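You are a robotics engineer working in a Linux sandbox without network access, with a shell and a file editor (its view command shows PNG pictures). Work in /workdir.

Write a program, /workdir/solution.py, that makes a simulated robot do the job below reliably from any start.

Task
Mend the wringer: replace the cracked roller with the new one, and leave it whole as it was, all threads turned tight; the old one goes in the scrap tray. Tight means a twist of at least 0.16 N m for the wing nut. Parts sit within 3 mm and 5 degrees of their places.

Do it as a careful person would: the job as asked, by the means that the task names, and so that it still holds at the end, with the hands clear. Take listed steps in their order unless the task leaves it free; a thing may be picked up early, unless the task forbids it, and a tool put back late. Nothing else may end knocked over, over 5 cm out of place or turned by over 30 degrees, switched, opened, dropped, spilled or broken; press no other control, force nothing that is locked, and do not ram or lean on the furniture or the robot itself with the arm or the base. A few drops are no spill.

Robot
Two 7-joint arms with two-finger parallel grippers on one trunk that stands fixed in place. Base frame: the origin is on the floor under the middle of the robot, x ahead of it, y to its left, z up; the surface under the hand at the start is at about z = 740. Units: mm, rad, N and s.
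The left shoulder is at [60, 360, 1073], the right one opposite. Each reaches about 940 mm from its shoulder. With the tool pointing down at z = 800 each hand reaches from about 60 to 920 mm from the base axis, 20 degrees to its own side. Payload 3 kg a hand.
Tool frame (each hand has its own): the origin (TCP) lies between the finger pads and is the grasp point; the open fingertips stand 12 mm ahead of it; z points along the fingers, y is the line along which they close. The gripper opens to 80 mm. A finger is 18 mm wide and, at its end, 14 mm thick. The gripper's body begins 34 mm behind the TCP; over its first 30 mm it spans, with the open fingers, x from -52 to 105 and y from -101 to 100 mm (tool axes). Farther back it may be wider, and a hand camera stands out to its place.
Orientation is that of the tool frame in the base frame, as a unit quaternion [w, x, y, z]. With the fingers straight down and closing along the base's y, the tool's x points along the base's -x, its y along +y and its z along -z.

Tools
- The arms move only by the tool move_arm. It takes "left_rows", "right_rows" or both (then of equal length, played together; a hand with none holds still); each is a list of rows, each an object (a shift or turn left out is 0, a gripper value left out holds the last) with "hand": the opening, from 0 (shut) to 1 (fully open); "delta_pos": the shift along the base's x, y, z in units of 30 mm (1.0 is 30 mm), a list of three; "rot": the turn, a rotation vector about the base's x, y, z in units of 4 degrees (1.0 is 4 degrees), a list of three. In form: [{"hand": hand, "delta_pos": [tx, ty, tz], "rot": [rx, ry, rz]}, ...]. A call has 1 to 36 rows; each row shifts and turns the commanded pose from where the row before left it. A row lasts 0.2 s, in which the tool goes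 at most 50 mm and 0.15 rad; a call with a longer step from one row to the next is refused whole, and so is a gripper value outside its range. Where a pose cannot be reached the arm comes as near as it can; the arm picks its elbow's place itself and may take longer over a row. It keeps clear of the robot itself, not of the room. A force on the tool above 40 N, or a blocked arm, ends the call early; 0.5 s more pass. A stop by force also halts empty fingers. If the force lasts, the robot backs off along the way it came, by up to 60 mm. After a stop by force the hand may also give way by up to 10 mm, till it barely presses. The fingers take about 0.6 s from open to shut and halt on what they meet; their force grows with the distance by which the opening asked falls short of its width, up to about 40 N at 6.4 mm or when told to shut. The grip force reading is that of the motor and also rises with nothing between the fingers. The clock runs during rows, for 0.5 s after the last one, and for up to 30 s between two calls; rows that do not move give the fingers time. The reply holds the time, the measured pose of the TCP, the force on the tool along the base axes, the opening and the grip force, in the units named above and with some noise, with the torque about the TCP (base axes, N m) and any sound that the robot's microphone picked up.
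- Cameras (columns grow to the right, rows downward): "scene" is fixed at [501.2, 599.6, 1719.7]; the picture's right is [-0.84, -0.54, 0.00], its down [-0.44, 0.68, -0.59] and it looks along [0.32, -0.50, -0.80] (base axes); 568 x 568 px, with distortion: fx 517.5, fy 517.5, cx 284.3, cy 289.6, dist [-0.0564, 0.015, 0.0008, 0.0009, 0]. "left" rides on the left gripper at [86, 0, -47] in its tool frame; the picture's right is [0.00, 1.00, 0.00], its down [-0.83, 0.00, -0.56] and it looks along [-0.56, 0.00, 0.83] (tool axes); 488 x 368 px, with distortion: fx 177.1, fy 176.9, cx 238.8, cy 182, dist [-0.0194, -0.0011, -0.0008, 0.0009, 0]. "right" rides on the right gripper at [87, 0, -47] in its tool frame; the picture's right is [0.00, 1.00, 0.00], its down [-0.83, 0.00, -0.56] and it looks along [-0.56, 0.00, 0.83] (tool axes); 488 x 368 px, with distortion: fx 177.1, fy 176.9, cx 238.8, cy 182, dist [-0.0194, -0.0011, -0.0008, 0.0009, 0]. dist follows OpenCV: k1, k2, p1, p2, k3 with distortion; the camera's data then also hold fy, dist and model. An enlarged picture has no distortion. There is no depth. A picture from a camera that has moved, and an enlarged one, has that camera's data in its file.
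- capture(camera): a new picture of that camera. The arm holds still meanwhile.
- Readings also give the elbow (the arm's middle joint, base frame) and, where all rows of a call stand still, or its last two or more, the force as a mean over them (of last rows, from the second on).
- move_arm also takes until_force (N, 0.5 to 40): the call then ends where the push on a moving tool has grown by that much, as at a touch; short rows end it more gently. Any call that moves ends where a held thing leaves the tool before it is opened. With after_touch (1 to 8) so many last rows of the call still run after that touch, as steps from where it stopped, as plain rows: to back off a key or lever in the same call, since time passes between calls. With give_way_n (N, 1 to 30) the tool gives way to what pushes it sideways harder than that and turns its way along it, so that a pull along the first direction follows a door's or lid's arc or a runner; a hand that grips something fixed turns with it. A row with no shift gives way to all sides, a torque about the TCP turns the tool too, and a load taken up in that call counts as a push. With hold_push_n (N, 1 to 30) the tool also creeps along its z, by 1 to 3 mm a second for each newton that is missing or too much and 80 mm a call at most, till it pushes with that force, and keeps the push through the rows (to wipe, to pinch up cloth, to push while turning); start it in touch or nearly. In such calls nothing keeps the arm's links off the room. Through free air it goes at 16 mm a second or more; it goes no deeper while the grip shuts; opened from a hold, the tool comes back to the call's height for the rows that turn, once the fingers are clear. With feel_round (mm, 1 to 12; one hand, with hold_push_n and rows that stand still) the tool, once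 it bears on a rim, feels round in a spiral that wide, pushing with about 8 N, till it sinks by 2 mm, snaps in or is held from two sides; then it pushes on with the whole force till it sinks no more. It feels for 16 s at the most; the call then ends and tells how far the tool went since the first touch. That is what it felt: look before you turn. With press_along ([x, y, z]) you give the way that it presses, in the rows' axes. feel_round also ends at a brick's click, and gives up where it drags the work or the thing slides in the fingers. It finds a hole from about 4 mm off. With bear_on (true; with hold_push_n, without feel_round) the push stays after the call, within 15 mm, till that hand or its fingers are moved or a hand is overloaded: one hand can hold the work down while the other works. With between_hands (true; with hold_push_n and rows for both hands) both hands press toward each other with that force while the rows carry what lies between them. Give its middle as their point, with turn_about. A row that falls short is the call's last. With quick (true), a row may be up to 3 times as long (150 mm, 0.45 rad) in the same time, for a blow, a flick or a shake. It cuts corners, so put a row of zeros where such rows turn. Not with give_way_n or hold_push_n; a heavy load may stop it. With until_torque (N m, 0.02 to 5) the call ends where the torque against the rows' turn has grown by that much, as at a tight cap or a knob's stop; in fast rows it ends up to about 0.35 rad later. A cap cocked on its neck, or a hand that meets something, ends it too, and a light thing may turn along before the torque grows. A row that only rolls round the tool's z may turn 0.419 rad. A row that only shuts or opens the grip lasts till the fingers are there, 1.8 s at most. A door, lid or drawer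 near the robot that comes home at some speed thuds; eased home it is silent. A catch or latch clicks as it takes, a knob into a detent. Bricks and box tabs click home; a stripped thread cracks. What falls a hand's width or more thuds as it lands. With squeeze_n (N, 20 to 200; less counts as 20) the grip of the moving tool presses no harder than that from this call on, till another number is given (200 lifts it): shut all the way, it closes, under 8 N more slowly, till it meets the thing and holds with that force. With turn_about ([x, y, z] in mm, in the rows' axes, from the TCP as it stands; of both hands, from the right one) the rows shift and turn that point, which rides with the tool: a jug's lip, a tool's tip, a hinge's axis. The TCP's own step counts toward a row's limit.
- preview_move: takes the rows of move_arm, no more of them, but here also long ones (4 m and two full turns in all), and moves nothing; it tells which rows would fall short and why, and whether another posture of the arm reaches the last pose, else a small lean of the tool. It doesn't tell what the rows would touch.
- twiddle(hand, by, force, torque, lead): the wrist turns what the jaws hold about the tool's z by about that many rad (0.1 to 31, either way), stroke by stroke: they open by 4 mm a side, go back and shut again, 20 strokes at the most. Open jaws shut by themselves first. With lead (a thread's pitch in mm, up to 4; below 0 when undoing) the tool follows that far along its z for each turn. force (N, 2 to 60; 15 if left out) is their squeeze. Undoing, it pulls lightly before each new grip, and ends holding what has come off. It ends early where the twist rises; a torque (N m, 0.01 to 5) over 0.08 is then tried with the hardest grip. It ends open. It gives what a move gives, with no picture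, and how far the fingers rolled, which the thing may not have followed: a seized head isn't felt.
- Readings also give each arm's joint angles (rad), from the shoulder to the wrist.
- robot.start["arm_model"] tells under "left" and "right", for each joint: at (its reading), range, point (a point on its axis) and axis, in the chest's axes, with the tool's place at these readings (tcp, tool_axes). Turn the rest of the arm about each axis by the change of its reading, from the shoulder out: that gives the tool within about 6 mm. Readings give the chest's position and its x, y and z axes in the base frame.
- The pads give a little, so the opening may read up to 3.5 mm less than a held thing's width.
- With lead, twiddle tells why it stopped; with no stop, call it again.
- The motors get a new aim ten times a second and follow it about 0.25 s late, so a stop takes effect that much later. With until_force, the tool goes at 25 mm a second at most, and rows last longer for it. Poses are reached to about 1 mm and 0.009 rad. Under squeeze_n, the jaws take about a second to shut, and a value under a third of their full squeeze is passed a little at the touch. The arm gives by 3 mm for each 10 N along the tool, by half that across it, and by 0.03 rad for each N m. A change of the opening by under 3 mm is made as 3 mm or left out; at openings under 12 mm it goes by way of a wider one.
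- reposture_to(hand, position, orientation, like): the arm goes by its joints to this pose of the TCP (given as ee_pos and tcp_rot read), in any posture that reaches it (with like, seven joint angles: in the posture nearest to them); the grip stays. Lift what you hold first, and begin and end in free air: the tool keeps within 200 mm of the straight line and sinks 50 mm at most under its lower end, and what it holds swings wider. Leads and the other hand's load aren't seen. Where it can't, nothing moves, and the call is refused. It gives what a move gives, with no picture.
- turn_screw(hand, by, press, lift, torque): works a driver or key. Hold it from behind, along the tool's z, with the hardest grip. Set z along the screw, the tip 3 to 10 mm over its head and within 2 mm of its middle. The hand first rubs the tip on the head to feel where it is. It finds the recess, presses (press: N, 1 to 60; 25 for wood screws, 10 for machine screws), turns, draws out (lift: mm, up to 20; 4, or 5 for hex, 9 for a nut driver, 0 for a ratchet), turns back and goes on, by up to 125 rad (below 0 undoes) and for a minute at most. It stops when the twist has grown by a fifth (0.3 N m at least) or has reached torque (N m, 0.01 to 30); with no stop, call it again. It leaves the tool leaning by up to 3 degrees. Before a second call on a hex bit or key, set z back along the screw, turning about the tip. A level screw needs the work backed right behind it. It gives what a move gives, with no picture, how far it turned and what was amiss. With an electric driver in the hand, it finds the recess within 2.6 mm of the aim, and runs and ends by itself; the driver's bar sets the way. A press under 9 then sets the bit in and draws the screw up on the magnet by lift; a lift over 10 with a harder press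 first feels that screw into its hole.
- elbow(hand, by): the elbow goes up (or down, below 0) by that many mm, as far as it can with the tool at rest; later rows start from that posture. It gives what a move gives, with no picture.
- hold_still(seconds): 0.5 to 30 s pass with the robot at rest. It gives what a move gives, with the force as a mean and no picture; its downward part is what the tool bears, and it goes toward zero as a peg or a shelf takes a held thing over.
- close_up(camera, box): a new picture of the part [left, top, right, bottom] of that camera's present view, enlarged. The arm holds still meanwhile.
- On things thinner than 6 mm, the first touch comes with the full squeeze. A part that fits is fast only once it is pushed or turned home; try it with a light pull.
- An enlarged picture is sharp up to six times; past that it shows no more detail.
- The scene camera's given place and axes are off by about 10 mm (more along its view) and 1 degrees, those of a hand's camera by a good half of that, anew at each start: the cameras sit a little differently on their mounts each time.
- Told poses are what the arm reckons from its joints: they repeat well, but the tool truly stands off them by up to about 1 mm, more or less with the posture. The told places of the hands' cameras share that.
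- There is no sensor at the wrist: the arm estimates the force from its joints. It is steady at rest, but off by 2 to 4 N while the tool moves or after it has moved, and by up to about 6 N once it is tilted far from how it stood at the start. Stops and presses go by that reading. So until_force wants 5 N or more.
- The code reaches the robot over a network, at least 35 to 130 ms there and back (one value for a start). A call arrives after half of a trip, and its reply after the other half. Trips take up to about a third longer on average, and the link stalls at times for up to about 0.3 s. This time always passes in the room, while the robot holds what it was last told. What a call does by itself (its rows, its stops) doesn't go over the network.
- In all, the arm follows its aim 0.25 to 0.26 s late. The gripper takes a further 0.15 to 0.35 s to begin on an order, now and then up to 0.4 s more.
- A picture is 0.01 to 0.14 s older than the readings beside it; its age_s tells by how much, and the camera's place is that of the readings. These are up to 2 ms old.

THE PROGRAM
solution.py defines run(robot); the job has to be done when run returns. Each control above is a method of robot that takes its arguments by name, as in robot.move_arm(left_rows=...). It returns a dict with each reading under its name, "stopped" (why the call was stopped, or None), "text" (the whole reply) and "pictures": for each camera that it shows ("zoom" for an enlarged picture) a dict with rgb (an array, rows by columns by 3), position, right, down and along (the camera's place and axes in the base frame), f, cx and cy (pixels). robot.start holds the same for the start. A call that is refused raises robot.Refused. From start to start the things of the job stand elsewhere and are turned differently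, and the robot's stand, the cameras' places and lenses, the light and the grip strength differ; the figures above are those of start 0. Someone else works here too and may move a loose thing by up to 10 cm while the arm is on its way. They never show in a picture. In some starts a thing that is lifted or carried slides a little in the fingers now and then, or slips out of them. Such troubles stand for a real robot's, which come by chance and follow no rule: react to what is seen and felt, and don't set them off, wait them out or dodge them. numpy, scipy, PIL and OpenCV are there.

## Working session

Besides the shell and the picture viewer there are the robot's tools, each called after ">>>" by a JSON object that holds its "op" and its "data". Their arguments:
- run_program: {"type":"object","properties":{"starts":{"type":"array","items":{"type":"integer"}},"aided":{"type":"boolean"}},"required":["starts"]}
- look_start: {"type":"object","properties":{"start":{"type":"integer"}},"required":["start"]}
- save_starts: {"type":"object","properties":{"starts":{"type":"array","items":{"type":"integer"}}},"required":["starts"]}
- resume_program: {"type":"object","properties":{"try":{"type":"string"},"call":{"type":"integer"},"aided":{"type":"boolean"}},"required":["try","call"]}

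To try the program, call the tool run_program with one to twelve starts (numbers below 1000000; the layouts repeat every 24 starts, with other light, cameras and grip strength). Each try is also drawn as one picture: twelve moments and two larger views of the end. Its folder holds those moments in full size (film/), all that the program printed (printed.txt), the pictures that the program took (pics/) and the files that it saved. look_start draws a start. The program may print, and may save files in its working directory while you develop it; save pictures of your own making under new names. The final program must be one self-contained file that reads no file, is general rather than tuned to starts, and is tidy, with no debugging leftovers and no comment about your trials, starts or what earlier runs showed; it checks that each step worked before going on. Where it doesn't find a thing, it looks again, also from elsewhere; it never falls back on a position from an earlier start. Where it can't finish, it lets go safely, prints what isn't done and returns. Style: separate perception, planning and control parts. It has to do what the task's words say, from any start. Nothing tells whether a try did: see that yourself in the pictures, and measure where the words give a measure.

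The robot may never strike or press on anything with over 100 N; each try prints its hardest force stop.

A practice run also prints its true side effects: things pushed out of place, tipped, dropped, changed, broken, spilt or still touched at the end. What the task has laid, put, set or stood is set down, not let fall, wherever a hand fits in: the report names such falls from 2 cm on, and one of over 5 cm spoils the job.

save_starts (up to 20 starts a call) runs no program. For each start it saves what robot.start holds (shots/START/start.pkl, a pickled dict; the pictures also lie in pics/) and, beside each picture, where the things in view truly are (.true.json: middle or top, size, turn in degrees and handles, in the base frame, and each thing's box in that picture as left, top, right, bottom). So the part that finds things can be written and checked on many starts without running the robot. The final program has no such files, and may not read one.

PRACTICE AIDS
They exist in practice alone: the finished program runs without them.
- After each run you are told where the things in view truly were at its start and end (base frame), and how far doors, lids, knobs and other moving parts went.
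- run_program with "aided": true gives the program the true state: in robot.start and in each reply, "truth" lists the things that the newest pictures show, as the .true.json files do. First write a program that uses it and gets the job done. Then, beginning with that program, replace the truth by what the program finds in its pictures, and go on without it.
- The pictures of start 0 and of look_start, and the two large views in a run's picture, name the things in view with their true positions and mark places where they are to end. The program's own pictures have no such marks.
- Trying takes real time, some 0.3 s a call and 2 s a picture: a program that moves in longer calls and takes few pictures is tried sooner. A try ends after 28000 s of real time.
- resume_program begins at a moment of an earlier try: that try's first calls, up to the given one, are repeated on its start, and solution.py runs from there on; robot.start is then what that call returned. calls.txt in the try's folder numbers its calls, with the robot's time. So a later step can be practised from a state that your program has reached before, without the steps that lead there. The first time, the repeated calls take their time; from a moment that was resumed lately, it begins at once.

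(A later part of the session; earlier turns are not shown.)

>>> {"op": "resume_program", "data": {"try": "026_start29", "call": 283, "aided": true}}

```text
start 29: the program crashed; ended at 618 s after 66 calls; force stops 0; side effects: none; picture: runs/029_start29/film.png
truly, at the start (base frame, mm): new roller middle [820.0, 344.0, 770.0], turned -23.0 degrees; bearing yoke middle [720.0, 50.0, 875.0], turned -90.0 degrees; pressure bar middle [720.0, 50.0, 906.0], turned -90.0 degrees; wing nut middle [720.0, 184.0, 926.0], turned -90.0 degrees; wing nut middle [720.0, -84.0, 926.0], turned -90.0 degrees; cracked roller middle [720.0, 50.0, 844.0], turned -90.0 degrees; scrap top [781.0, -323.0, 744.0], turned 6.0 degrees
truly, at the end (base frame, mm): new roller middle [805.0, 358.0, 770.0], turned -17.0 degrees; bearing yoke middle [547.0, 148.0, 753.0], turned -71.0 degrees; pressure bar middle [786.0, 542.0, 748.0], turned -15.0 degrees; wing nut middle [615.0, 491.0, 751.0], turned -150.0 degrees; wing nut middle [615.0, -168.0, 751.0], turned 0.0 degrees; cracked roller middle [782.0, -317.0, 766.0], turned -174.0 degrees; scrap top [782.0, -322.0, 744.0], turned 6.0 degrees; wringer crank middle [720.0, 32.0, 797.0], turned to -1.0 degrees (shut 0.0, open 360.0); leaflet middle [1152.0, 300.0, 873.0], turned -105.0 degrees; scrap tray middle [782.0, -322.0, 752.0], turned 6.0 degrees
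truly, parts that move: wringer crank turns from 0 (shut) to 360 (open) degrees: 0 at the start, -1 to 0 on the way, -1 at the end
pressure bar 60 [726.3 556.9 812.5] -15.3 0.1 F [-0.5  0.1 -3.1] Tz -0.14 g 33.8 [('pressure bar', [785.0, 541.0, 807.0], -15.0, 0)]
[[799.0, 816.0]]
pressure bar 96 [690.9 567.2 813.1] -15.3 0.5 F [ 1.   2.1 -4.5] Tz -0.1 g 33.8 [('pressure bar', [784.0, 542.0, 809.0], -15.0, 0)]
[[800.0, 817.0]]
pressure bar 132 [657.7 576.2 812.9] -15.4 0.0 F [ 0.9  2.3 -4.2] Tz -0.13 g 33.8 [('pressure bar', [786.0, 541.0, 809.0], -15.0, 0)]
[[801.0, 817.0]]
none bearing yoke 60
none bearing yoke 90
new roller 45 [781.9 362.  821.4] -23.5 1.3 F [ 0.4  1.9 -7.7] Tz -0.11 g 42.9 [('new roller', [821.0, 345.0, 829.0], -23.0, 1)]
[[805.0, 852.0]]
Traceback (most recent call last):
  File "solution.py", line 1969, in run
    arm.rise(60); arm.move(shift(0,40,0)@arm.aim,step=25); arm.move(raised(aim,60),step=25); arm.robot.call('hold_still',seconds=2)
                  ~~~~~~~~^^^^^^^^^^^^^^^^^^^^^^^^^^^^^^^
  File "solution.py", line 1282, in move
    self.play([*self.reach.path([self.aim, *stops], step, min(step, 8)), stops[-1]])
    ~~~~~~~~~^^^^^^^^^^^^^^^^^^^^^^^^^^^^^^^^^^^^^^^^^^^^^^^^^^^^^^^^^^^^^^^^^^^^^^^
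  File "solution.py", line 1269, in play
    raise Setback(stopped or f"the {self.name} hand fell short")
<run_path>.Setback: stopped in row 3 (left hand): the held thing left the tool; the commanded pose is now the measured one
```

```bash
cd /workdir; cat src/6_job.py
```

```text
# ======================================================================================
# The job
# ======================================================================================

ATTEMPTS = 10
TIGHT_TORQUE = 0.5
NUT_OPENING = 54

# How far a pose may be off: in mm along a part, across it and upward, and in degrees about these
SPOTTED = (7, 7, 2), (1, 2, 5)
SIGHTED = (4, 4, 4), (4, 3, 3)
KNOWN = (3, 3, 0.5), (0.4, 0.4, 2)
KNOWN_BUT_LEVEL = (3, 3, 2), (1, 1.5, 2)
SEATED = (1, 1, 0.3), (0.3, 0.2, 0.4)


class Job:
    def __init__(self, tools):
        self.robot, self.world = Robot(tools), World()
        team = []
        team += [Planner(arm.reach, self.world, team) for arm in self.robot.arms]
        self.planners = dict(zip(self.robot.arms, team))
        self.studs = {}
        self.misses = []

    def steps(self):
        world = self.world
        return [("find the wringer", self.survey, None),
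                *((f"take off the {part.name}", self.take_off, part) for part in world.built_in[:4]),
                ("put the cracked roller in the scrap tray", self.scrap, world.old_roller),
                *((f"fit the {part.name}", self.fit, part) for part in (world.new_roller, world.yoke, world.bar)),
                *((f"screw on the {nut.name}", self.screw_on, nut) for nut in world.nuts),
                *((f"tighten the {nut.name}", self.tighten, nut) for nut in (*world.nuts, world.nuts[0])),
                ("check the work", self.check, None)]

    def run(self):
        steps = self.steps()
        for index, (name, step, part) in enumerate(steps):
            try:
                self.persist(name, step, part)
            except Failure as failure:
                self.let_go()
                print(f"Stopped: {failure}. Not done: {'; '.join(name for name, *_ in steps[index:])}.")
                return
        print("The wringer is mended.")

    def persist(self, name, step, part):
        self.misses = []
        for _ in range(ATTEMPTS):
            try:
                return step(part) if part else step()
            except Setback as setback:
                print(f"Setback ({name}): {setback}.")
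                self.back_off()
        raise Failure(f"could not {name}")

    def back_off(self):
        for arm in self.robot.arms:
            try:
                if not arm.load and arm.gap < 50:
                    arm.open(NUT_OPENING)
                if arm.pose[2, 3] < self.world.table_height + 230:
                    arm.move(raised(arm.aim, 30) if arm.load else backed(arm.aim, 45), step=15)
            except Setback as setback:
                print(f"Setback (backing off): {setback}.")

    def let_go(self):
        for arm in sorted(self.robot.arms, key=lambda arm: arm.load is not None):
            try:
                if arm.load:
                    self.park(arm)
                self.send_home(arm)
            except (Setback, Failure) as trouble:
                print(f"The {arm.name} hand could not withdraw: {trouble}.")

    # Moving about

    def nearest_arm(self, place):
        return min(self.robot.arms, key=lambda arm: np.linalg.norm(place - arm.reach.shoulder))

    def surroundings(self, arm):
        """What moves with a hand, and what it has to keep clear of."""
        movers = [(arm.hand().shape, np.eye(4))] + ([(arm.load.shape, arm.grip)] if arm.load else [])
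        return movers, [*self.world.things(arm.load), self.robot.other(arm).hand()]

    def way_to(self, arm, target):
        planner, trip = self.planners[arm], (arm.aim, target, *self.surroundings(arm))
        return (arm.load and planner.carrying_route(*trip, arm.load)) or planner.route(*trip)

    def travel(self, arm, target):
        stops = self.way_to(arm, target)
        if stops is None:
            raise Setback(f"no clear way for the {arm.name} hand")
        arm.move(*stops, step=25 if arm.load else 42)

    def send_home(self, arm):
        if separation(arm.pose, arm.reach.home) > 10:
            self.travel(arm, arm.reach.home)

    def view_from(self, arm, target, wish, points=None):
        """Brings the camera to look at a point; None if it cannot get there."""
        barred = []
        for _ in range(6):
            tool = self.planners[arm].viewpoint(arm.camera, target, wish, *self.surroundings(arm), barred)
            if tool is None:
                break
            stops = self.way_to(arm, tool)
            if stops and arm.can_follow(stops):
                arm.move(*stops, step=25 if arm.load else 42)
                return arm.look(points)
            barred.append(tool)
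        return None

    # Finding things

    def survey(self):
        world, wringer = self.world, Thing(self.world.whole_wringer(), None)
        wide = self.first_look(wringer)
        world.set_wringer(wringer.pose)
        found = []
        for arm in self.robot.arms:
            self.calibrate_camera(arm, wringer)
            found.append(wringer.pose)
            self.send_home(arm)
            wide.append(arm.look())
        world.set_wringer(blend(*found, 0.5))
        world.table = TableTop(wide, world.frame)
        for part in (world.new_roller, world.tray, world.rack):
            fits = [self.fit_spotted(view, part, place_of(view.pose) + 150 * X, 380) for view in wide]
            pose, quality = max(fits, key=lambda fit: fit[1])
            if quality > GOOD_SUPPORT + 0.1:
                part.pose = pose
        for part in (world.new_roller, world.tray):
            if part.pose is None:
                self.search(part)
        world.kept_free = self.planners[self.nearest_arm(place_of(world.new_roller.pose))].regrasp_places()

    def first_look(self, wringer):
        """Looks from high up till the wringer is found; gives the pictures."""
        views = []
        for x, y, tilt in ((610, 280, 8), (560, 200, 0), (640, 380, 12)):
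            for arm in self.robot.arms:
                arm.move(shift(x, arm.reach.side * y, 1130) @ turn(Y, tilt) @ DOWN)
                views.append(arm.look())
            guesses = spot_wringer(views) + spot_wringer([*views, self.robot.scene()])
            fits = [best_fit([view], wringer.shape, guesses, freedom((12, 15, 8), (0.5, 0.5, 2.5)))
                    for view in views[-2:]]
            pose, quality = max(fits, key=lambda fit: fit[1])
            if quality > GOOD_SUPPORT + 0.05:
                wringer.pose = shift(*pose[:2, 3], TABLE_HEIGHT) @ turn(Z, heading(pose))
                return views
        raise Failure("the wringer is nowhere in sight")

    def calibrate_camera(self, arm, wringer):
        side, views = arm.reach.side, []
        self.send_home(self.robot.other(arm))
        for azimuth, dip, along in ((50, 56, 115), (0, 34, -20), (-20, 62, 115), (-90, 38, 115),
                                    (-130, 66, 20), (-175, 56, 115)):
            target = transform(wringer.pose, (side * along, 0, 130))
            near = wringer.points()[np.linalg.norm(wringer.points() - target, axis=1) < 170]
            views.append(self.view_from(arm, target, (side * azimuth, dip, 220), near))
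        if calibrate([view for view in views if view], wringer, arm.lens.mount) < 0.7:
            raise Setback(f"the {arm.name} camera does not agree with itself")

    def fit_spotted(self, view, part, centre, radius):
        scenery = self.world.things(part)
        places = spot(view, part.kind, centre, radius, self.world.table_height, scenery)
        guesses = [place @ part.shape.resting(0) for place in places if self.world.table.margin(place_of(place)) > -80]
        return best_fit([view], part.outline, guesses, freedom(*SPOTTED), scenery)

    def match(self, views, part, guesses, doubt):
        """The best fit of a part from some guesses, and its support."""
        leeway = level_freedom(guesses[0], *doubt)
        if part.kind is NUT:
            leeway[5] = 10
        return best_fit(views, part.outline, guesses, leeway, self.world.things(part))

    def refit(self, views, part, guesses, doubt):
        """Takes a part's pose from views, if its outline is there; tells whether it was."""
        pose, quality = self.match(views, part, guesses, doubt)
        if quality > GOOD_SUPPORT:
            part.pose, part.lost = pose, False
        return quality > GOOD_SUPPORT

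    def confirm(self, arm, part):
        """Looks whether a part is still about where it was, and refines its pose."""
        guesses, doubt = [part.pose], KNOWN
        if self.world.is_seated(part):
            doubt = SEATED
        elif part.kind.round:
            guesses, doubt = [part.pose, raised(part.pose, RACK.patch[2])], KNOWN_BUT_LEVEL
        part.lost = not self.refit([arm.look(part.points())], part, guesses, doubt)
        return not part.lost

    def search(self, part):
        """Looks for a part round its last place, and then all over the table."""
        world = self.world
        places = [place_of(world.frame.pose) + (-40, y, 0) for y in (330, -330, 0)]
        if part.pose is not None:
            places = 2 * [np.r_[part.pose[:2, 3], world.table_height]] + places
        for place, azimuth in zip(2 * places, itertools.cycle((0, -80))):
            arm = self.nearest_arm(place)
            if not self.robot.other(arm).load:
                self.send_home(self.robot.other(arm))
            view = self.view_from(arm, place, (arm.reach.side * azimuth, 64, 330))
            fits = self.sightings(arm, view, part, place) if view else []
            if any(self.verify(arm, part, *fit) for fit in fits[:2]):
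                return
        raise Failure(f"the {part.name} is nowhere in sight")

    def sightings(self, arm, view, part, place):
        """The poses that a part may have in a view, each with an enlarged picture, the likeliest first."""
        world, kind = self.world, part.kind
        headings = range(0, 360, 30) if kind is NUT else (0, 180)
        places = [where for floor in world.floors(part)
                  for where in spot(view, kind, place, 260, floor, world.things(part), count=4)
                  if floor == world.table_height or world.bar.distance(place_of(where)) < 8]
        candidates = [[[where @ turn(Z, angle) @ kind.shape.resting(roll) for angle in headings if roll or angle < 180]
                       for roll in kind.rests] for where in places]
        if part.seat is not None and part.pose is not None and separation(world.seat_of(part), part.pose) < 200:
            candidates.append([world.destinations(part), [world.seat_of(part)]])
        fits = []
        for attitudes in candidates:
            close = arm.look(Thing(part.shape, attitudes[-1][0]).points())
            pose, quality = max((self.match([close], part, guesses, SPOTTED) for guesses in attitudes),
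                                key=lambda fit: fit[1])
            fits.append((quality, pose, close))
        return [fit[1:] for fit in sorted(fits, key=lambda fit: -fit[0]) if fit[0] > GOOD_SUPPORT]

    def verify(self, arm, part, pose, first):
        """Looks at a sighting from another side too; tells whether the part is there."""
        azimuth = tool_yaw(arm.pose) + arm.reach.side * (70 if arm.reach.twist(arm.pose) < 0 else -70)
        second = self.view_from(arm, place_of(pose), (azimuth, 58, 160 + part.shape.radius),
                                Thing(part.shape, pose).points())
        found = self.refit([first, second] if second else [first], part, [pose], SIGHTED)
        if found and part.bottom() < self.world.table_height + 2:
            part.pose = raised(part.pose, self.world.table_height - part.bottom())
        return found

    # Picking and placing

    def holder(self, part):
        return next((arm for arm in self.robot.arms if arm.load is part), None)

    def approach(self, part, to_deliver):
        """Brings the better hand over a part, and looks; gives the arm and its hold."""
        for _ in range(4):
            if part.lost:
                self.search(part)
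            plans = {arm: self.planners[arm].grasp(part, to_deliver, self.misses) for arm in self.robot.arms}
            arm = min(plans, key=lambda arm: plans[arm][0] + 0.05 * abs(part.pose[1, 3] - arm.reach.shoulder[1]))
            cost, hold, pose = plans[arm]
            if cost == np.inf:
                part.lost = True
                raise Setback(f"no hand can take the {part.name} as it lies")
            self.send_home(self.robot.other(arm))
            arm.open(hold.opening)
            self.travel(arm, backed(pose @ hold.pose, LOOK_BACK))
            part.pose = pose
            if self.confirm(arm, part) and separation(part.pose, pose) < 6:
                if hold.low:
                    part.pose = shift(*part.pose[:2, 3] - pose[:2, 3]) @ pose
                return arm, hold
        raise Setback(f"the {part.name} does not stay where it is seen")

    def close_on(self, arm, part, tool, width, low=False):
        """Brings the open hand round a part, and grips it. Fingers that go low feel for the face beneath."""
        play = arm.hand().shape.bottom(tool) - (part.bottom() if low else self.world.table_height)
        arm.move(backed(tool, 32), step=15)
        if arm.feel(raised(tool, -play - 3.5) if play < 2 else tool):
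            if arm.pose[2, 3] > tool[2, 3] + 3:
                self.misses.append(tool)
                raise Setback(f"the fingers met something beside the {part.name}")
            arm.move(shift(*tool[:2, 3] - arm.aim[:2, 3], -0.3 if low else 0.8) @ arm.aim)
        if not arm.close(width, gently=low):
            part.lost = True
            raise Setback(f"the fingers missed the {part.name}")

    def slide_clear(self, arm, part, hold):
        """Slides a part along the table by its end, to where its middle can be gripped."""
        planner = self.planners[arm]
        way = planner.slide(part, part.pose @ hold.pose, hold.opening, planner.clear_slides(part))[1]
        if way is not None:
            start, part.lost = place_of(arm.pose), True
            arm.feel(shift(*way) @ raised(arm.aim, 1.5), 12)
            part.pose = shift(*(place_of(arm.pose) - start)[:2]) @ part.pose
        self.release(arm)
        self.confirm(arm, part)

    def pick(self, part, to_deliver):
        """Takes a part and lifts it clear; gives the arm that holds it."""
        for _ in range(3):
            arm, hold = self.approach(part, to_deliver)
            self.close_on(arm, part, part.pose @ hold.pose, hold.width, hold.low)
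            if hold.lifts:
                break
            self.slide_clear(arm, part, hold)
        else:
            raise Setback(f"the {part.name} does not come clear")
        arm.load, arm.hold, arm.grip = part, hold, inverse(arm.pose) @ part.pose
        arm.grip[1, 3] = inverse(hold.pose)[1, 3]
        height = 25 if self.world.is_aside(part) else part.kind.entry + 18
        if arm.feel(raised(arm.aim, height), 25):
            arm.open(hold.opening)
            part.lost = True
            raise Setback(f"the {part.name} is stuck")
        self.inspect_grip(arm)
        return arm

    def inspect_grip(self, arm):
        """Measures how the load lies in the fingers; tells whether it could be made out."""
        part = arm.load
        view = arm.look(part.points())
        tool = view.told @ inverse(arm.told_camera)
        part.pose = tool @ arm.grip
        if part.kind is NUT:
            guesses = [part.pose @ turn(Z, angle) for angle in (0, 25, -25)]
            leeway = freedom((1.5, 1, 2), (2, 4, 10))
        else:
            guesses = [tool @ turn(Y, angle) @ arm.grip for angle in (0, 6, -6, 14, -14)]
            leeway = freedom((0.1, 0.5, 2), (0.5, 3, 0.5))
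        pose, quality = best_fit([view], part.shape, guesses, leeway, self.world.things(part))
        if quality < GOOD_SUPPORT:
            return False
        if part.kind is not NUT:
            pose = pose @ shift((inverse(pose) @ tool)[0, 3] - inverse(arm.grip)[0, 3])
        change = to_twist(inverse(part.pose) @ pose)
        if part.kind is NUT or abs(change[2]) > 2 or abs(change[4]) > 2:
            part.pose, arm.grip = pose, inverse(tool) @ pose
        return True

    def hover(self, arm, goal, height):
        """Carries the load to a height above a goal; tells whether it is seen to lie well in the fingers."""
        self.travel(arm, raised(goal, height) @ inverse(arm.grip))
        seen = self.inspect_grip(arm)
        arm.move(raised(goal, height) @ inverse(arm.grip), step=15)
        return seen

    def lower(self, arm, goal, force=7.0):
        """Lowers the load till it bears on something; gives its height above the goal."""
        if not arm.feel(raised(goal, -10) @ inverse(arm.grip), force):
            return -np.inf
        return arm.load.pose[2, 3] - goal[2, 3]

    @staticmethod
    def release(arm):
        arm.open(round(arm.gap + 12))
        arm.move(backed(arm.aim, 25), backed(arm.aim, LOOK_BACK), step=20)

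    def park(self, arm):
        """Sets the load down on the table, upright if the hand allows it."""
        part, planner, opening = arm.load, self.planners[arm], round(arm.gap + 12)
        goal = planner.parking(part, arm.grip, opening)[1]
        if goal is None:
            raise Failure(f"no room on the table for the {part.name}")
        self.hover(arm, goal, 30)
        if self.lower(arm, goal) > 8:
            elsewhere = planner.parking(part, arm.grip, opening, [goal])[1]
            if elsewhere is not None:
                goal = elsewhere
                arm.rise(30)
                self.hover(arm, goal, 30)
                self.lower(arm, goal)
        if arm.hold.low:
            arm.rise(0.8)
        self.release(arm)
        place = shift(*part.pose[:2, 3], self.world.table_height) @ turn(Z, heading(goal))
        part.pose = place @ part.shape.resting(landing(part.kind, goal)[0])
        if (slant(goal) > 5 and not part.kind.round) or not self.confirm(arm, part):
            part.lost = True
            self.search(part)

    def fetch(self, part):
        """Gets a part into a hand that can take it where it is to go; gives that arm and the goal."""
        for _ in range(8):
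            arm = self.holder(part) or self.pick(part, to_deliver=True)
            goal = self.planners[arm].arrival(part, arm.grip)[1] if arm.hold.delivers else None
            if goal is not None:
                return arm, goal
            self.park(arm)
        raise Failure(f"no grip on the {part.name} will do")

    def give_up_grip(self, arm, reason):
        self.park(arm)
        raise Setback(reason)

    # The steps

    def take_off(self, part):
        if part.lost:
            self.search(part)
        if self.holder(part):
            self.park(self.holder(part))
        elif part.kind is NUT and self.world.on_stud(part):
            self.park(self.unscrew(part))
        elif not self.world.is_aside(part):
            self.park(self.pick(part, to_deliver=False))

    def scrap(self, roller):
        world, tray = self.world, self.world.tray
        if roller.lost:
            self.search(roller)
        if not self.holder(roller) and world.in_tray(roller):
            return
        arm, goal = self.fetch(roller)
        view = self.view_from(arm, place_of(tray.pose), (tool_yaw(goal @ inverse(arm.grip)), 56, 250), tray.points())
        if not (view and self.refit([view], tray, [tray.pose], KNOWN)):
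            self.search(tray)
            self.send_home(self.robot.other(arm))
        arm, goal = self.fetch(roller)
        self.hover(arm, goal, 40)
        if self.lower(arm, goal) > 14:
            arm.rise(30)
            self.give_up_grip(arm, "the cracked roller came down on the tray's rim")
        self.release(arm)
        for part in (roller, tray):
            if not self.confirm(arm, part):
                self.search(part)
        if not world.in_tray(roller):
            raise Setback("the cracked roller is not in the tray")

    def sight(self, watcher, part, wishes, leeway):
        """Measures from one end of the wringer how a part stands to it; tells whether both were seen."""
        frame, side, views = self.world.frame, watcher.reach.side, []
        target = transform(frame.pose, (side * 112, 0, 160))
        near = transform(frame.pose, [(side * x, y, z) for x in (30, 160) for y in (-40, 40) for z in (80, 215)])
        for azimuth, dip in wishes:
            view = self.view_from(watcher, target, (heading(frame.pose) - 90 + side * azimuth, dip, 210), near)
            if view:
                view.mount = Mount(view.mount.pose)
                views.append(view)
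        if not views:
            return False
        others = self.world.things(part, frame)
        align(views, [frame], {view.mount: freedom(1.5, 0.2) for view in views}, 2, [part, *others])
        pose, quality = best_fit(views, part.shape, [part.pose], leeway, [frame, *others])
        if min(quality, support(views, [frame], [part, *others])) < GOOD_SUPPORT:
            return False
        part.pose = pose
        return True

    def fit(self, part):
        if part.lost:
            self.search(part)
        if not self.holder(part) and self.world.is_seated(part):
            return
        arm, goal = self.fetch(part)
        watcher, wishes = self.robot.other(arm), ((-85, 40), (-25, 36))
        self.hover(arm, goal, part.kind.entry + 18)
        if not self.sight(watcher, part, wishes, freedom((3, 0.8, 1.5), (0.3, 1, 0.25))):
            self.send_home(watcher)
            self.give_up_grip(arm, f"the {part.name} cannot be made out over the wringer")
        arm.grip = inverse(arm.pose) @ part.pose
        self.insert(arm, goal)
        part.lost = not self.sight(watcher, part, wishes[::-1], freedom(2, (0.5, 1, 0.5)))
        if part.lost or not self.world.is_seated(part):
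            raise Setback(f"the {part.name} does not sit in its place")

    def insert(self, arm, goal):
        """Lowers the load into its seat; where it catches on a rim, tries again a little to the side."""
        part, entry = arm.load, arm.load.kind.entry
        for x, y in ((0, 0), (0.8, 0), (-0.8, 0), (0, 0.8), (0, -0.8), (1.5, 0), (-1.5, 0)):
            aim = shift(*self.world.frame.pose[:3, :3] @ (x, y, 0)) @ goal
            arm.move(raised(aim, entry + 4) @ inverse(arm.grip), step=15)
            height = self.lower(arm, aim)
            if 2.5 < height < entry - 20:
                height = self.lower(arm, aim, 10)
            if height < 2.5:
                return self.release(arm)
            arm.rise(entry + 6 - height)
        raise Setback(f"the {part.name} does not go in")

    # Wing nuts

    def nut_arm(self, nut):
        return next(arm for arm in self.robot.arms if self.planners[arm].serves(nut))

    def nut_height(self, nut):
        return nut.pose[2, 3] - self.world.seat_of(nut)[2, 3]

    def nut_grasp(self, nut, twist):
        """The upright tool pose with this twist on a nut's stud, its fingertips just over the bar."""
        place = shift(*nut.pose[:2, 3], self.world.seat_of(nut)[2, 3] + 3.5)
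        return self.nut_arm(nut).reach.twisted(place @ DOWN, twist)

    def take_hold(self, nut, way):
        """Measures a nut on its stud from two sides and grips it for turning one way (1 undoes).

        Gives the angle of the first stroke.
        """
        arm = self.nut_arm(nut)
        sense = way * arm.reach.side
        self.send_home(self.robot.other(arm))
        arm.open(NUT_OPENING)
        self.travel(arm, raised(self.nut_grasp(nut, 90 * sense), 55))
        views = [arm.look(nut.points())]
        arm.roll(-180 * way)
        views.append(arm.look(nut.points()))
        guesses = [nut.pose @ turn(Z, angle) for angle in range(0, 180, 30)]
        if not self.refit(views, nut, guesses, ((1, 1, 2), (0.3, 0.3, 10))):
            nut.lost = True
            raise Setback(f"the {nut.name} is not seen on its stud")
        self.studs.setdefault(nut, place_of(nut.pose))
        stroke = 50 + (way * (tool_yaw(self.nut_grasp(nut, 90 * sense)) - heading(nut.pose)) - 50) % 180
        self.close_on(arm, nut, self.nut_grasp(nut, (90 - stroke) * sense), NUT.width)
        return stroke

    def stroke(self, nut, angle, step=23.0, **until):
        """Turns the gripped nut along its thread; tells whether the torque in `until` ended that."""
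        arm = self.nut_arm(nut)
        start = arm.reach.twist(arm.pose)
        stopped = arm.roll(angle, THREAD_PITCH, step, **until)
        turned = arm.reach.side * (arm.reach.twist(arm.pose) - start)
        nut.pose = nut.pose @ turn(Z, turned) @ shift(z=THREAD_PITCH * turned / 360)
        return stopped

    def regrip(self, nut, way):
        """Opens, goes back half a turn and grips again."""
        arm = self.nut_arm(nut)
        arm.open(NUT_OPENING)
        arm.roll(-180 * way)
        arm.play([self.nut_grasp(nut, -90 * way * arm.reach.side)])
        if not arm.close(NUT.width):
            nut.lost = True
            raise Setback(f"the fingers missed the {nut.name}")

    def unscrew(self, nut):
        """Undoes a nut till it comes off; gives the arm that holds it."""
        arm, angle = self.nut_arm(nut), self.take_hold(nut, 1)
        while self.nut_height(nut) < NUT.entry + 3:
            self.stroke(nut, angle)
            grip = inverse(arm.pose) @ nut.pose
            if self.nut_height(nut) > NUT.entry - 1.5 and not arm.is_anchored():
                arm.load, arm.hold, arm.grip = nut, Hold(0, inverse(grip), NUT.width, delivers=True), grip
                arm.rise(25)
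                self.inspect_grip(arm)
                return arm
            self.regrip(nut, 1)
            angle = 180
        raise Setback(f"the {nut.name} does not come off")

    def start_thread(self, nut):
        """Sets a nut on the tip of its stud and turns it till the thread has caught."""
        arm, _ = self.fetch(nut)
        stud = shift(*self.studs[nut][:2], self.world.seat_of(nut)[2, 3])
        goal = stud @ turn(Z, heading(arm.reach.twisted(stud @ DOWN, 135 * arm.reach.side) @ arm.grip))
        if not self.hover(arm, goal, NUT.entry + 18):
            self.give_up_grip(arm, f"the {nut.name} does not lie well in the fingers")
        if abs(self.lower(arm, goal, 6) - NUT.entry) > 3:
            raise Setback(f"the {nut.name} is not on the tip of its stud")
        touch = raised(goal, nut.pose[2, 3] - goal[2, 3] - 0.6)
        arm.play([touch @ turn(Z, angle) @ shift(z=THREAD_PITCH * angle / 360) @ inverse(arm.grip)
                  for angle in np.linspace(0, -270, 35)])
        if not arm.is_anchored():
            raise Setback(f"the thread of the {nut.name} did not catch")
        nut.pose = shift(*stud[:2, 3], nut.pose[2, 3]) @ turn(Z, heading(nut.pose))
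        arm.open(NUT_OPENING)
        arm.rise(40)

    def screw_on(self, nut):
        """Runs a nut down its stud, almost to the bar."""
        if nut.lost:
            self.search(nut)
        if self.holder(nut) or not self.world.on_stud(nut):
            self.start_thread(nut)
        arm, angle = self.nut_arm(nut), self.take_hold(nut, -1)
        while not self.stroke(nut, -angle, until_torque=TIGHT_TORQUE) and self.nut_height(nut) > 2.6:
            self.regrip(nut, -1)
            angle = 180
        anchored = arm.is_anchored()
        arm.open(NUT_OPENING)
        arm.rise(40)
        if not anchored:
            nut.lost = True
            raise Setback(f"the {nut.name} is not on its thread")

    def tighten(self, nut):
        """Turns a nut till it resists, and then on by small steps till the twist is there at rest."""
        arm, angle = self.nut_arm(nut), self.take_hold(nut, -1)
        slack = arm.twist_felt()
        while not self.stroke(nut, -angle, 5, until_torque=TIGHT_TORQUE) and self.nut_height(nut) > -3:
            self.regrip(nut, -1)
            angle = 180
        for _ in range(20):
            twist = arm.twist_felt() - slack
            if twist > TIGHT_TORQUE:
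                break
            self.stroke(nut, -2)
        arm.open(NUT_OPENING)
        arm.rise(55)
        if self.nut_height(nut) > 1.8 or twist <= TIGHT_TORQUE:
            raise Setback(f"the {nut.name} is not tight yet")

    def check(self):
        """Takes a last look at the tray and withdraws."""
        roller, tray = self.world.old_roller, self.world.tray
        arm = self.holder(roller) or self.nearest_arm(place_of(tray.pose))
        self.send_home(self.robot.other(arm))
        if not arm.load:
            view = self.view_from(arm, place_of(tray.pose), (0, 64, 260), tray.points())
            for part in (tray, roller):
                if not (view and self.refit([view], part, [part.pose], KNOWN)):
                    self.search(part)
        self.scrap(roller)
        for arm in self.robot.arms:
            self.send_home(arm)


def run(robot):
    Job(robot).run()
```

```bash
cd /workdir; cat src/4_planning.py
```

```text
# ======================================================================================
# Planning
# ======================================================================================

DOWN = turn(Y, 180)
CAMERA_DIP = 56.0       # of a hand camera's view below the horizontal while the tool points down
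LOOK_BACK = 70.0        # from a grasp to the pose that looks at it
STEEPEST = 52.0         # tilt of the tool
TILTED = [turn(Y, tilt) @ DOWN for tilt in sorted(range(-50, 51), key=abs)]
REGRASP_COST = 200.0
CLEARANCE = 14.0        # of a moving hand and its load
CARRY_HEIGHT = 58.0     # of a load: above any loose thing on the table, yet with little way to fall

# From the wrist: z along the forearm, y along the wrist's hinge, where its housing stands out
FOREARM = Shape([cylinder(57, (-250, 55)), box((-46, 46), (0, 131), (-125, 50))])


def finger_solids(opening):
    section = np.array([(0, 12), (0, -34), (34, -34), (30, -14), (16, 12)]) + (opening / 2, 0)
    return [prism(section, (-9, 9), turn(Z, 90 * side) @ turn(X, 90)) for side in BOTH]


@functools.cache
def hand_shape(opening):
    """The room that a hand takes up, with its camera and wrist."""
    return Shape(finger_solids(opening) + [box((-53, 106), (-102, 102), (-64, -33)),
                                           box((-65, 120), (-105, 105), (-140, -64)),
                                           box((-70, 70), (-70, 70), (-270, -140))])


@functools.cache
def hand_front(opening):
    """What a hand hides from its own camera."""
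    return Shape(finger_solids(opening) + [box((-52, 38), (-101, 101), (-64, -34))], grain=3)


def tool_yaw(tool):
    return np.degrees(np.arctan2(-tool[0, 1], tool[1, 1]))


def tool_tilt(tool):
    return 180 - slant(tool)


@dataclass(frozen=True, eq=False)
class Hold:
    """A way to grip a part."""

    cost: float
    pose: np.ndarray        # of the tool in the part's frame
    width: float
    delivers: bool          # whether the part can be built in with it
    lifts: bool = True      # whether it is near enough to the middle to carry the part level
    low: bool = False       # whether the fingertips go down to the face that the part lies on

    @property
    def opening(self):
        return round(self.width + 22)


@functools.cache
def grips_of(kind):
    """The holds across an upright part."""
    small = kind is NUT
    offsets, leans = ((0,), range(-36, 37, 6)) if small else (range(-84, 85, 12), range(-18, 19, 6))
    sways = (-18, -9, 0, 9, 18) if small else (0,)
    return [Hold(0.3 * abs(offset) + 0.006 * offset ** 2 + 1.5 * abs(lean) + abs(sway) + 8 * rank,
                 turn(Z, flip + sway) @ shift(offset, 0, height) @ turn(Y, lean) @ DOWN, kind.width,
                 delivers=not (small and lean), lifts=abs(offset) < 30)
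            for offset, lean, sway, flip, (rank, height)
            in itertools.product(offsets, leans, sways, (0, 180), enumerate(kind.grip_heights))]


@functools.cache
def leg_pinches():
    """Holds on a leg of the yoke, in which tilting the hand turns the yoke over."""
    return [Hold(20 + 4 * back, shift(end * 115, y, z) @ turn(X, angle) @ turn(Z, flip) @ DOWN @ shift(z=-back),
                 16, delivers=False)
            for end, y, z, angle, flip, back
            in itertools.product(BOTH, (-8, 0, 8), (-8, -13, -18), range(0, 360, 6), (90, -90), (3, 5.5, 8))]


def low_holds(pose):
    """Holds on a nut however it lies. In those from wing tip to wing tip, tilting the hand turns it over."""
    holds = []
    for yaw, lean in itertools.product(range(0, 360, 15), range(-40, 41, 8)):
        by_tips, aside = yaw % 180 == 90, np.clip(lean / 4, -6, 6)
        x, y, _ = transform(pose, (0, 0, 7 if by_tips else -1))
        height = NUT.shape.bottom(pose) + 1.2 + (9 - abs(aside)) * abs(np.sin(np.radians(lean)))
        tool = shift(x, y, height) @ turn(Z, heading(pose) + yaw) @ turn(Y, lean) @ DOWN @ shift(aside, 0, -12)
        across = transform(inverse(tool) @ pose, NUT.shape.starts)[:, 1]
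        holds.append(Hold(30 + 0.1 * lean ** 2 + (0 if by_tips else 100 + abs(wrap(yaw, 180))),
                          inverse(pose) @ tool @ shift(y=(across.min() + across.max()) / 2),
                          np.ptp(across), delivers=False, low=True))
    return holds


def holds_on(kind, pose):
    return grips_of(kind) + (low_holds(pose) if kind is NUT else leg_pinches() if kind is YOKE else [])


@functools.cache
def fits_round(kind, hold):
    """Whether the open hand keeps off the part in a hold."""
    part = Thing(kind.shape, np.eye(4))
    fingers, hand = hand_front(round(hold.width + 6)), hand_shape(hold.opening)
    return Thing(fingers, hold.pose).gap_to(part) >= 1 and Thing(hand, hold.pose).gap_to(part) >= 2


def rolled(kind, pose):
    """Poses that mean the same for a round part, each with the cost of tilting the hand to it."""
    if not kind.round:
        return [(0, pose)]
    along = pose[:3, 0]
    upright = make_pose(place_of(pose), np.c_[along, unit(np.cross(Z, along)), unit(Z - along[2] * along)])
    return [(abs(tilt), upright @ turn(X, tilt)) for tilt in range(-36, 37, 6)]


def landing(kind, pose):
    """The roll at which a part comes to lie when it is let go in this attitude, and the cost of that."""
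    if kind.round:
        return 0, 3 * abs(angle_between(pose[:3, 0], Z) - 90)
    if slant(pose) <= kind.rights_at:
        return 0, 3 * slant(pose)
    rest = min(kind.rests, key=lambda rest: abs(slant(pose) - rest))
    drop = abs(slant(pose) - rest)
    return np.copysign(rest, pose[2, 1]), 3 * rest + 2 * drop if rest and drop < 13 else np.inf


def levelled(kind, grip, opening):
    """The most nearly upright pose in which a gripped part can be set on the plane z = 0, with its cost."""
    def lowered(pose):
        pose = make_pose((0, 0, 0), (turn(Z, -heading(pose)) @ pose)[:3, :3])
        return raised(pose, -kind.shape.bottom(pose))

    def hand_cost(pose):
        tool = lowered(pose) @ inverse(grip)
        fingers, hand = hand_front(opening).bottom(tool), hand_shape(opening).bottom(tool)
        return 0 if fingers > -6 and hand >= min(fingers, 4) else np.inf

    poses = [tilted @ grip for tilted in TILTED]
    cost, pose = cheapest([(landing(kind, pose)[1], pose) for pose in poses], hand_cost)
    if pose is None:
        return cost, None
    return cost, raised(lowered(pose), max(-hand_shape(opening).bottom(lowered(pose) @ inverse(grip)), 0))


@functools.cache
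def best_holds(kind, roll):
    """The holds to take for a part that rests at this roll on a bare table."""
    pose, found = kind.shape.resting(roll), [(np.inf, None)]
    for hold in sorted(holds_on(kind, pose), key=lambda hold: hold.cost):
        tool = pose @ hold.pose
        if (hold.cost < min(cost for cost, _ in found) + 4 and tool_tilt(tool) < STEEPEST
                and hand_shape(hold.opening).bottom(tool) > -0.5 and fits_round(kind, hold)):
            found.append((hold.cost + levelled(kind, inverse(hold.pose), hold.opening)[0], hold))
    least = min(cost for cost, _ in found)
    return [hold for cost, hold in found if cost < least + 3]


def cheapest(options, extra_cost):
    """Of (cost, option) pairs, the one that is cheapest with its extra cost; None if none will do."""
    best = (np.inf, None)
    for cost, option in sorted(options, key=lambda pair: pair[0]):
        if cost >= best[0]:
            break
        cost += extra_cost(option)
        if cost < best[0]:
            best = (cost, option)
    return best


def rising(value, ease, limit, slope):
    """A cost that is nothing up to `ease`, then grows, steeply near `limit`, and is endless past that."""
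    share = (value - ease) / (limit - ease)
    return np.inf if share > 1 else slope * max(share, 0) + 500 * max(share - 0.8, 0)


class Reach:
    """Where an arm can put its tool."""

    WRIST_BACK, WRIST_OFFSET, LONGEST = 207.0, 88.0, 711.0
    MIDDLE_TWIST, TWIST_RANGE = -45.0, 162.0

    def __init__(self, shoulder):
        self.shoulder = shoulder
        self.side = np.sign(shoulder[1])
        self.home = shift(560, self.side * 400, 1090) @ turn(Y, 10) @ DOWN

    def bearing(self, tool):
        x, y, _ = place_of(tool) - self.shoulder
        return np.degrees(np.arctan2(y, x))

    def twist(self, tool):
        """About how far the last joint is from the middle of its range."""
        return wrap(self.side * (tool_yaw(tool) - self.bearing(tool)) - self.MIDDLE_TWIST)

    def twisted(self, tool, twist):
        """The pose turned about the vertical till it has that twist."""
        spin = turn(Z, self.side * (twist - self.twist(tool)))
        return make_pose(place_of(tool), (spin @ tool)[:3, :3])

    def wrist(self, tool):
        """The place of the wrist, seen from the shoulder."""
        axis = tool[:3, 2]
        span = place_of(tool) - self.WRIST_BACK * axis - self.shoulder
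        return span - self.WRIST_OFFSET * unit(span - (span @ axis) * axis)

    def stretch(self, tool):
        return np.linalg.norm(self.wrist(tool))

    def forearm(self, tool):
        """The forearm, as low as the elbow may hold it."""
        wrist = self.wrist(tool)
        along, hinge = unit(wrist), unit(np.cross(wrist, tool[:3, 2]))
        pose = make_pose(self.shoulder + wrist, np.c_[np.cross(hinge, along), hinge, along])
        return Thing(FOREARM, pose @ turn(Y, 10))

    def strain(self, tool):
        stretch = self.stretch(tool)
        if stretch < 380 or tool_tilt(tool) > STEEPEST:
            return np.inf
        return rising(stretch, 675, self.LONGEST, 18) + rising(abs(self.twist(tool)), 105, self.TWIST_RANGE, 18)

    def line(self, start, target, step, turn_step):
        """Poses along a straight move, which turns the way round that the wrist allows."""
        spin = self.side * (self.twist(target) - self.twist(start)) + self.bearing(target) - self.bearing(start)
        tilt = to_twist(turn(Z, -spin) @ target @ inverse(start))[3:]
        way = place_of(target) - place_of(start)
        count = int(max(np.linalg.norm(way) / step, (abs(spin) + np.linalg.norm(tilt)) / turn_step)) + 1
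        return [make_pose(place_of(start) + share * way, (turn(Z, share * spin) @ turn(tilt, share) @ start)[:3, :3])
                for share in np.linspace(0, 1, count + 1)[1:]]

    def path(self, stops, step, turn_step):
        return [pose for leg in itertools.pairwise(stops) for pose in self.line(*leg, step, turn_step)]


class Planner:
    """Chooses grasps, places, viewpoints and routes for one arm."""

    def __init__(self, reach, world, team):
        self.reach, self.world, self.team = reach, world, team

    def serves(self, part):
        """Whether this arm is one to bring a part to where it is to go."""
        goal = place_of(self.world.destinations(part)[0])
        if part.kind is NUT:
            return self.reach.side * goal[1] > 0
        return np.linalg.norm((goal - self.reach.shoulder)[:2]) < 870

    def arm_cost(self, tool):
        """The cost of a pose for the arm: its strain, and how near its forearm comes to the wringer."""
        cost = self.reach.strain(tool)
        if cost < np.inf and (self.reach.shoulder + self.reach.wrist(tool))[2] < self.world.table_height + 330:
            forearm = self.reach.forearm(tool)
            room = min(forearm.gap_to(thing) for thing in (self.world.frame, self.world.bar) if thing.pose is not None)
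            cost += rising(-room, -24, 0, 15)
        return cost

    def visit_cost(self, tool, opening, lift, obstacles):
        """The cost of bringing the open hand to a pose along its axis, and of lifting it from there."""
        poses = [tool, backed(tool, 25), backed(tool, LOOK_BACK), raised(tool, lift / 2), raised(tool, lift)]
        shape = hand_shape(opening)
        if shape.bottom(tool) < self.world.table_height - 0.5:
            return np.inf
        cost = self.arm_cost(tool)
        if cost < np.inf:
            cost = max(cost, *(self.reach.strain(pose) for pose in poses))
        for pose in poses:
            if cost < np.inf:
                hand = Thing(shape, pose)
                room = min(hand.gap_to(thing) for thing in obstacles)
                cost += rising(-room, -8, 0.5, 10) * (1 if pose is tool else 0.2)
        return cost

    def arrival(self, part, grip):
        """The best pose in which a gripped part can be brought to where it is to go, with its cost."""
        kind, world = part.kind, self.world
        if kind is NUT and not self.serves(part):
            return np.inf, None
        options = [(cost + 5 * rank + (30 if flip and kind in (BAR, YOKE) else 0), pose @ turn(Z, flip))
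                   for rank, goal in enumerate(world.destinations(part))
                   for cost, pose in rolled(kind, goal) for flip in (0, 180)]
        obstacles = world.things(part, world.tray, *([world.bar] if kind is NUT else []))
        return cheapest(options, lambda pose: self.visit_cost(pose @ inverse(grip), kind.width + 10,
                                                              kind.entry + 20, obstacles))

    def regrip_cost(self, part, place, roll, obstacles):
        """The cost of taking a part well where it rests at this roll, for an arm that can bring it on."""
        pose = place @ part.shape.resting(roll)
        return min([np.inf] + [planner.visit_cost(pose @ hold.pose, hold.opening, 50, obstacles) for planner in self.team
                               if planner.serves(part) for hold in best_holds(part.kind, roll)])

    def clear_slides(self, part):
        """The shifts along the table that take a part to where its middle can be gripped, with their costs."""
        world, obstacles = self.world, self.world.things(part)
        start = shift(*part.pose[:2, 3], max(part.bottom(), world.table_height)) @ turn(Z, heading(part.pose))
        leeways = [min(part.gap_to(thing) - 1, 3) for thing in obstacles]
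        slides = []
        for along, aside in itertools.product(range(-160, 161, 20), range(-80, 81, 20)):
            way = start[:3, :3] @ (along, aside, 0)
            cost = 0.2 * np.linalg.norm(way) + rising(-world.table.margin(place_of(start) + way), -120, -75, 20)
            passes = [Thing(part.shape, shift(*share * way) @ part.pose) for share in (0.25, 0.5, 0.75, 1)]
            if cost < np.inf and all(each.gap_to(thing) > leeway for each in passes
                                     for thing, leeway in zip(obstacles, leeways)):
                slides.append((cost + self.regrip_cost(part, shift(*way) @ start, 0, obstacles), way))
        return [(cost, way) for cost, way in slides if cost < np.inf]

    def slide(self, part, tool, opening, slides):
        """The best of those shifts for a hand that grips the part at `tool`, with its cost."""
        obstacles = self.world.things(part)
        return cheapest(slides, lambda way: sum(self.visit_cost(shift(*share * way) @ tool, opening, 0, obstacles)
                                                for share in (1 / 3, 2 / 3, 1)) / 3)

    def grasp(self, part, to_deliver, avoid=()):
        """The cost of the best grasp and of what follows it, its hold, and the part's pose as the hold means it.

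        With `to_deliver`, a hold that takes the part straight to where it is to go is preferred.
        """
        kind, holds, obstacles = part.kind, holds_on(part.kind, part.pose), self.world.things(part)
        options = [(hold.cost + cost + REGRASP_COST * (not hold.lifts), (hold, pose))
                   for cost, pose in rolled(kind, part.pose)
                   for hold in holds if tool_tilt(pose @ hold.pose) < STEEPEST]
        slides = functools.cache(self.clear_slides)

        @functools.cache
        def carrying_cost(hold):
            grip = inverse(hold.pose)
            cost = levelled(kind, grip, hold.opening)[0]
            if not to_deliver:
                return cost
            return min(cost + REGRASP_COST, self.arrival(part, grip)[0] if hold.delivers else np.inf)

        def extra_cost(option):
            hold, pose = option
            tool = pose @ hold.pose
            cost = self.visit_cost(tool, hold.opening, kind.entry + 20, obstacles)
            if cost == np.inf or not fits_round(kind, hold):
                return np.inf
            cost += 20 * sum(separation(tool, other) < 20 for other in avoid)
            return cost + (carrying_cost(hold) if hold.lifts else self.slide(part, tool, hold.opening, slides(part))[0])

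        cost, option = cheapest(options, extra_cost)
        hold, pose = option or (None, None)
        if hold and hold.lifts and (not to_deliver or carrying_cost(hold) >= REGRASP_COST):
            cost += min(0.5 * self.parking(part, inverse(hold.pose), hold.opening)[0], 1000)
        return cost, hold, pose

    def parking(self, part, grip, opening, avoid=()):
        """A pose on the bare table, away from its edges and from other things and easy to take again, with its cost."""
        world, kind = self.world, part.kind
        attitude, goal = levelled(kind, grip, opening)[1], world.destinations(part)[0]
        if attitude is None:
            return np.inf, None
        taken = [(thing, 25 if thing in (world.new_roller, world.tray) else 0) for thing in world.things(part)]
        taken += [(Thing(part.shape, pose), 0) for pose in avoid]
        maps = world.table.to_edge, world.table.room(taken)
        spots = np.array([(x, y, world.table_height) for x in range(400, 900, 12)
                          for y in np.arange(world.table.sides[0] + 130, world.table.sides[1] - 130, 12)])
        spots = spots[np.linalg.norm((spots - self.reach.shoulder)[:, :2], axis=1) < 900]
        carry = sum(np.linalg.norm((spots - place_of(pose))[:, :2], axis=1) for pose in (part.pose, goal))
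        half = kind.shape.starts[:, 0].max()
        options = []
        for angle in heading(goal) + np.arange(0, 360, 15):
            spine = transform(turn(Z, angle), np.outer(np.linspace(-half, half, 11), X))
            columns, rows = world.table.cells(spots[:, None] + spine).T
            edge, room = (distances[rows, columns].min(0) - kind.width / 2 for distances in maps)
            costs = (1.5 * np.maximum(85 - edge, 0) + np.maximum(50 - room, 0)
                     + 0.07 * carry + 0.04 * abs(wrap(angle - heading(goal))))
            fit = (edge > (50 if kind.round else 25)) & (room > 14)
            options += [(cost, (place, angle)) for cost, place in zip(costs[fit], spots[fit])]
        obstacles = [*world.things(part), Thing(ROLLER_SHAPE, world.destinations(world.old_roller)[0])]
        wanted = [Thing(ROLLER_SHAPE, pose) for pose in world.kept_free if not kind.round]
        roll = landing(kind, attitude)[0]

        def extra_cost(option):
            place = shift(*option[0]) @ turn(Z, option[1])
            tool = place @ attitude @ inverse(grip)
            cost = 2 * self.reach.strain(raised(tool, LOOK_BACK))
            if cost < np.inf:
                room = min(Thing(hand_shape(opening), tool).gap_to(thing) for thing in obstacles)
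                cost += rising(-room, -26, -8, 20) + self.arm_cost(tool)
            if cost < np.inf:
                cost += min(self.regrip_cost(part, place, roll, obstacles), 2 * REGRASP_COST)
                cost += 40 * any(Thing(part.shape, place @ attitude).gap_to(roller) < 25 for roller in wanted)
            return cost

        cost, option = cheapest(options, extra_cost)
        return cost, None if option is None else shift(*option[0]) @ turn(Z, option[1]) @ attitude

    def regrasp_places(self):
        """A place, if there is one, where the new roller could be laid down to be gripped anew."""
        roller = self.world.new_roller
        hold = best_holds(roller.kind, 0)[0]
        place = self.parking(roller, inverse(hold.pose), hold.opening)[1]
        return [] if place is None else [place]

    def viewpoint(self, camera, target, wish, movers, obstacles, avoid=()):
        """The tool pose whose camera looks at a point most nearly as wished: (azimuth, dip, distance).

        A hand with a load looks past it, to one side.
        """
        options, asides = [], (0,) if len(movers) == 1 else (160, -160)
        for *change, aside in itertools.product((0, 15, -15, 30, -30, 60, -60), (0, 10, -10, -20),
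                                                (0, 40, 90, 160, 260), asides):
            azimuth, dip, distance = np.add(wish, change)
            rotation = turn(Z, azimuth) @ turn(Y, dip - CAMERA_DIP) @ DOWN @ make_pose((0, 0, 0), camera[:3, :3])
            options.append((np.abs(change) @ (1, 1.5, 0.3),
                            shift(*target) @ rotation @ shift(aside, 0, -distance) @ inverse(camera)))
        sides = self.world.table.sides if self.world.table else (-np.inf, np.inf)

        def extra_cost(tool):
            if tool_tilt(tool) > 42 or not sides[0] + 120 < tool[1, 3] < sides[1] - 120:
                return np.inf
            cost = self.arm_cost(tool)
            if cost == np.inf or any(separation(tool, other) < 50 for other in avoid):
                return np.inf
            return cost if self.room(tool, movers, obstacles) > 2 * CLEARANCE else np.inf

        return cheapest(options, extra_cost)[1]

    def room(self, tool, movers, obstacles):
        """How far `movers`, pairs of a shape and its pose in the tool, keep off the table and the obstacles."""
        things = [Thing(shape, tool @ held) for shape, held in movers]
        return min(*(thing.bottom() - self.world.table_height for thing in things),
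                   *(thing.gap_to(obstacle) for thing in things for obstacle in obstacles))

    def route(self, start, target, movers, obstacles):
        """The stops of the lowest clear way to a target at one height; None if there is none."""
        def lifted(pose, height):
            return raised(pose, max(height - pose[2, 3], 0))

        for detour, height in itertools.product(((), (self.reach.home,)), range(760, 1180, 20)):
            if height >= min(start[2, 3], target[2, 3]) - 20:
                stops = [lifted(start, height), *detour, lifted(target, height)]
                if all(self.reach.stretch(pose) < Reach.LONGEST + 4 and self.room(pose, movers, obstacles) > CLEARANCE
                       for pose in [stops[0], *self.reach.path(stops, 20, 10)]):
                    return [*stops, target]
        return None

    def skim(self, corners, movers, load):
        """Stops along a track, each as low as the load, which is the last of the movers, can be carried there."""
        track, obstacles = [corners[0], *self.reach.path(corners, 24, 8)], self.world.things(load)
        heights = np.array([pose[2, 3] for pose in track])
        for index, pose in enumerate(track[1:-1], 1):
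            lowest = raised(pose, self.world.table_height + CARRY_HEIGHT - load.shape.bottom(pose @ movers[-1][1]))
            extra = STUD_TOP + 40 - CARRY_HEIGHT
            while extra > 0 and (spare := self.room(raised(lowest, extra), movers, obstacles) - CLEARANCE) > 6:
                extra = max(extra - spare, 0)
            heights[index] = lowest[2, 3] + extra
        apart = np.abs(np.subtract.outer(*2 * [np.arange(len(track))]))
        heights = (heights - 45 * np.maximum(apart - 1, 0)).max(1)
        return [raised(pose, height - pose[2, 3]) for pose, height in zip(track, heights)] + [corners[-1]]

    def hazard(self, stops, load, grip):
        """The harm that a fall might do along a way: more from a height, near an edge and over the wringer."""
        world, total = self.world, 0.0
        for tool in self.reach.path(stops, 25, 9):
            height = load.shape.bottom(tool @ grip) - world.table_height
            fallen = Thing(load.shape, raised(tool @ grip, 8 - height))
            over_wringer = min(fallen.gap_to(world.frame), fallen.gap_to(world.crank)) < 5
            near_edge = max(100 - world.table.margin(place_of(fallen.pose)), 0) / 80
            total += (height + 20) * (1 + near_edge + over_wringer * (10 if load.kind.round else 4))
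        return total

    def carrying_route(self, start, target, movers, obstacles, load):
        """The stops of a way that keeps a load low and over the bare table; None if there is none."""
        order = 1 if start[2, 3] > target[2, 3] else -1
        high, low = [start, target][::order]
        along, across, _ = self.world.frame.pose[:3, :3].T
        abreast = along * (along @ (place_of(low) - place_of(high)))
        tracks = [[high, low]] + [[high, *(shift(*aside * across + share * abreast) @ high for share in shares), low]
                                  for aside in (85, 130, -85, -130) for shares in ((0,), (0, 0.5), (0, 0.85))]
        ways = [self.skim(track[::order], movers, load) for track in tracks
                if all(self.reach.strain(corner) < np.inf for corner in track[1:-1])]

        def blocked(stops):
            free = all(self.arm_cost(tool) < np.inf and self.room(tool, movers, obstacles) > CLEARANCE - 2
                       for tool in stops[1:-2])
            return 0 if free else np.inf

        return cheapest([(self.hazard([start, *stops], load, movers[-1][1]), stops) for stops in ways], blocked)[1]
```

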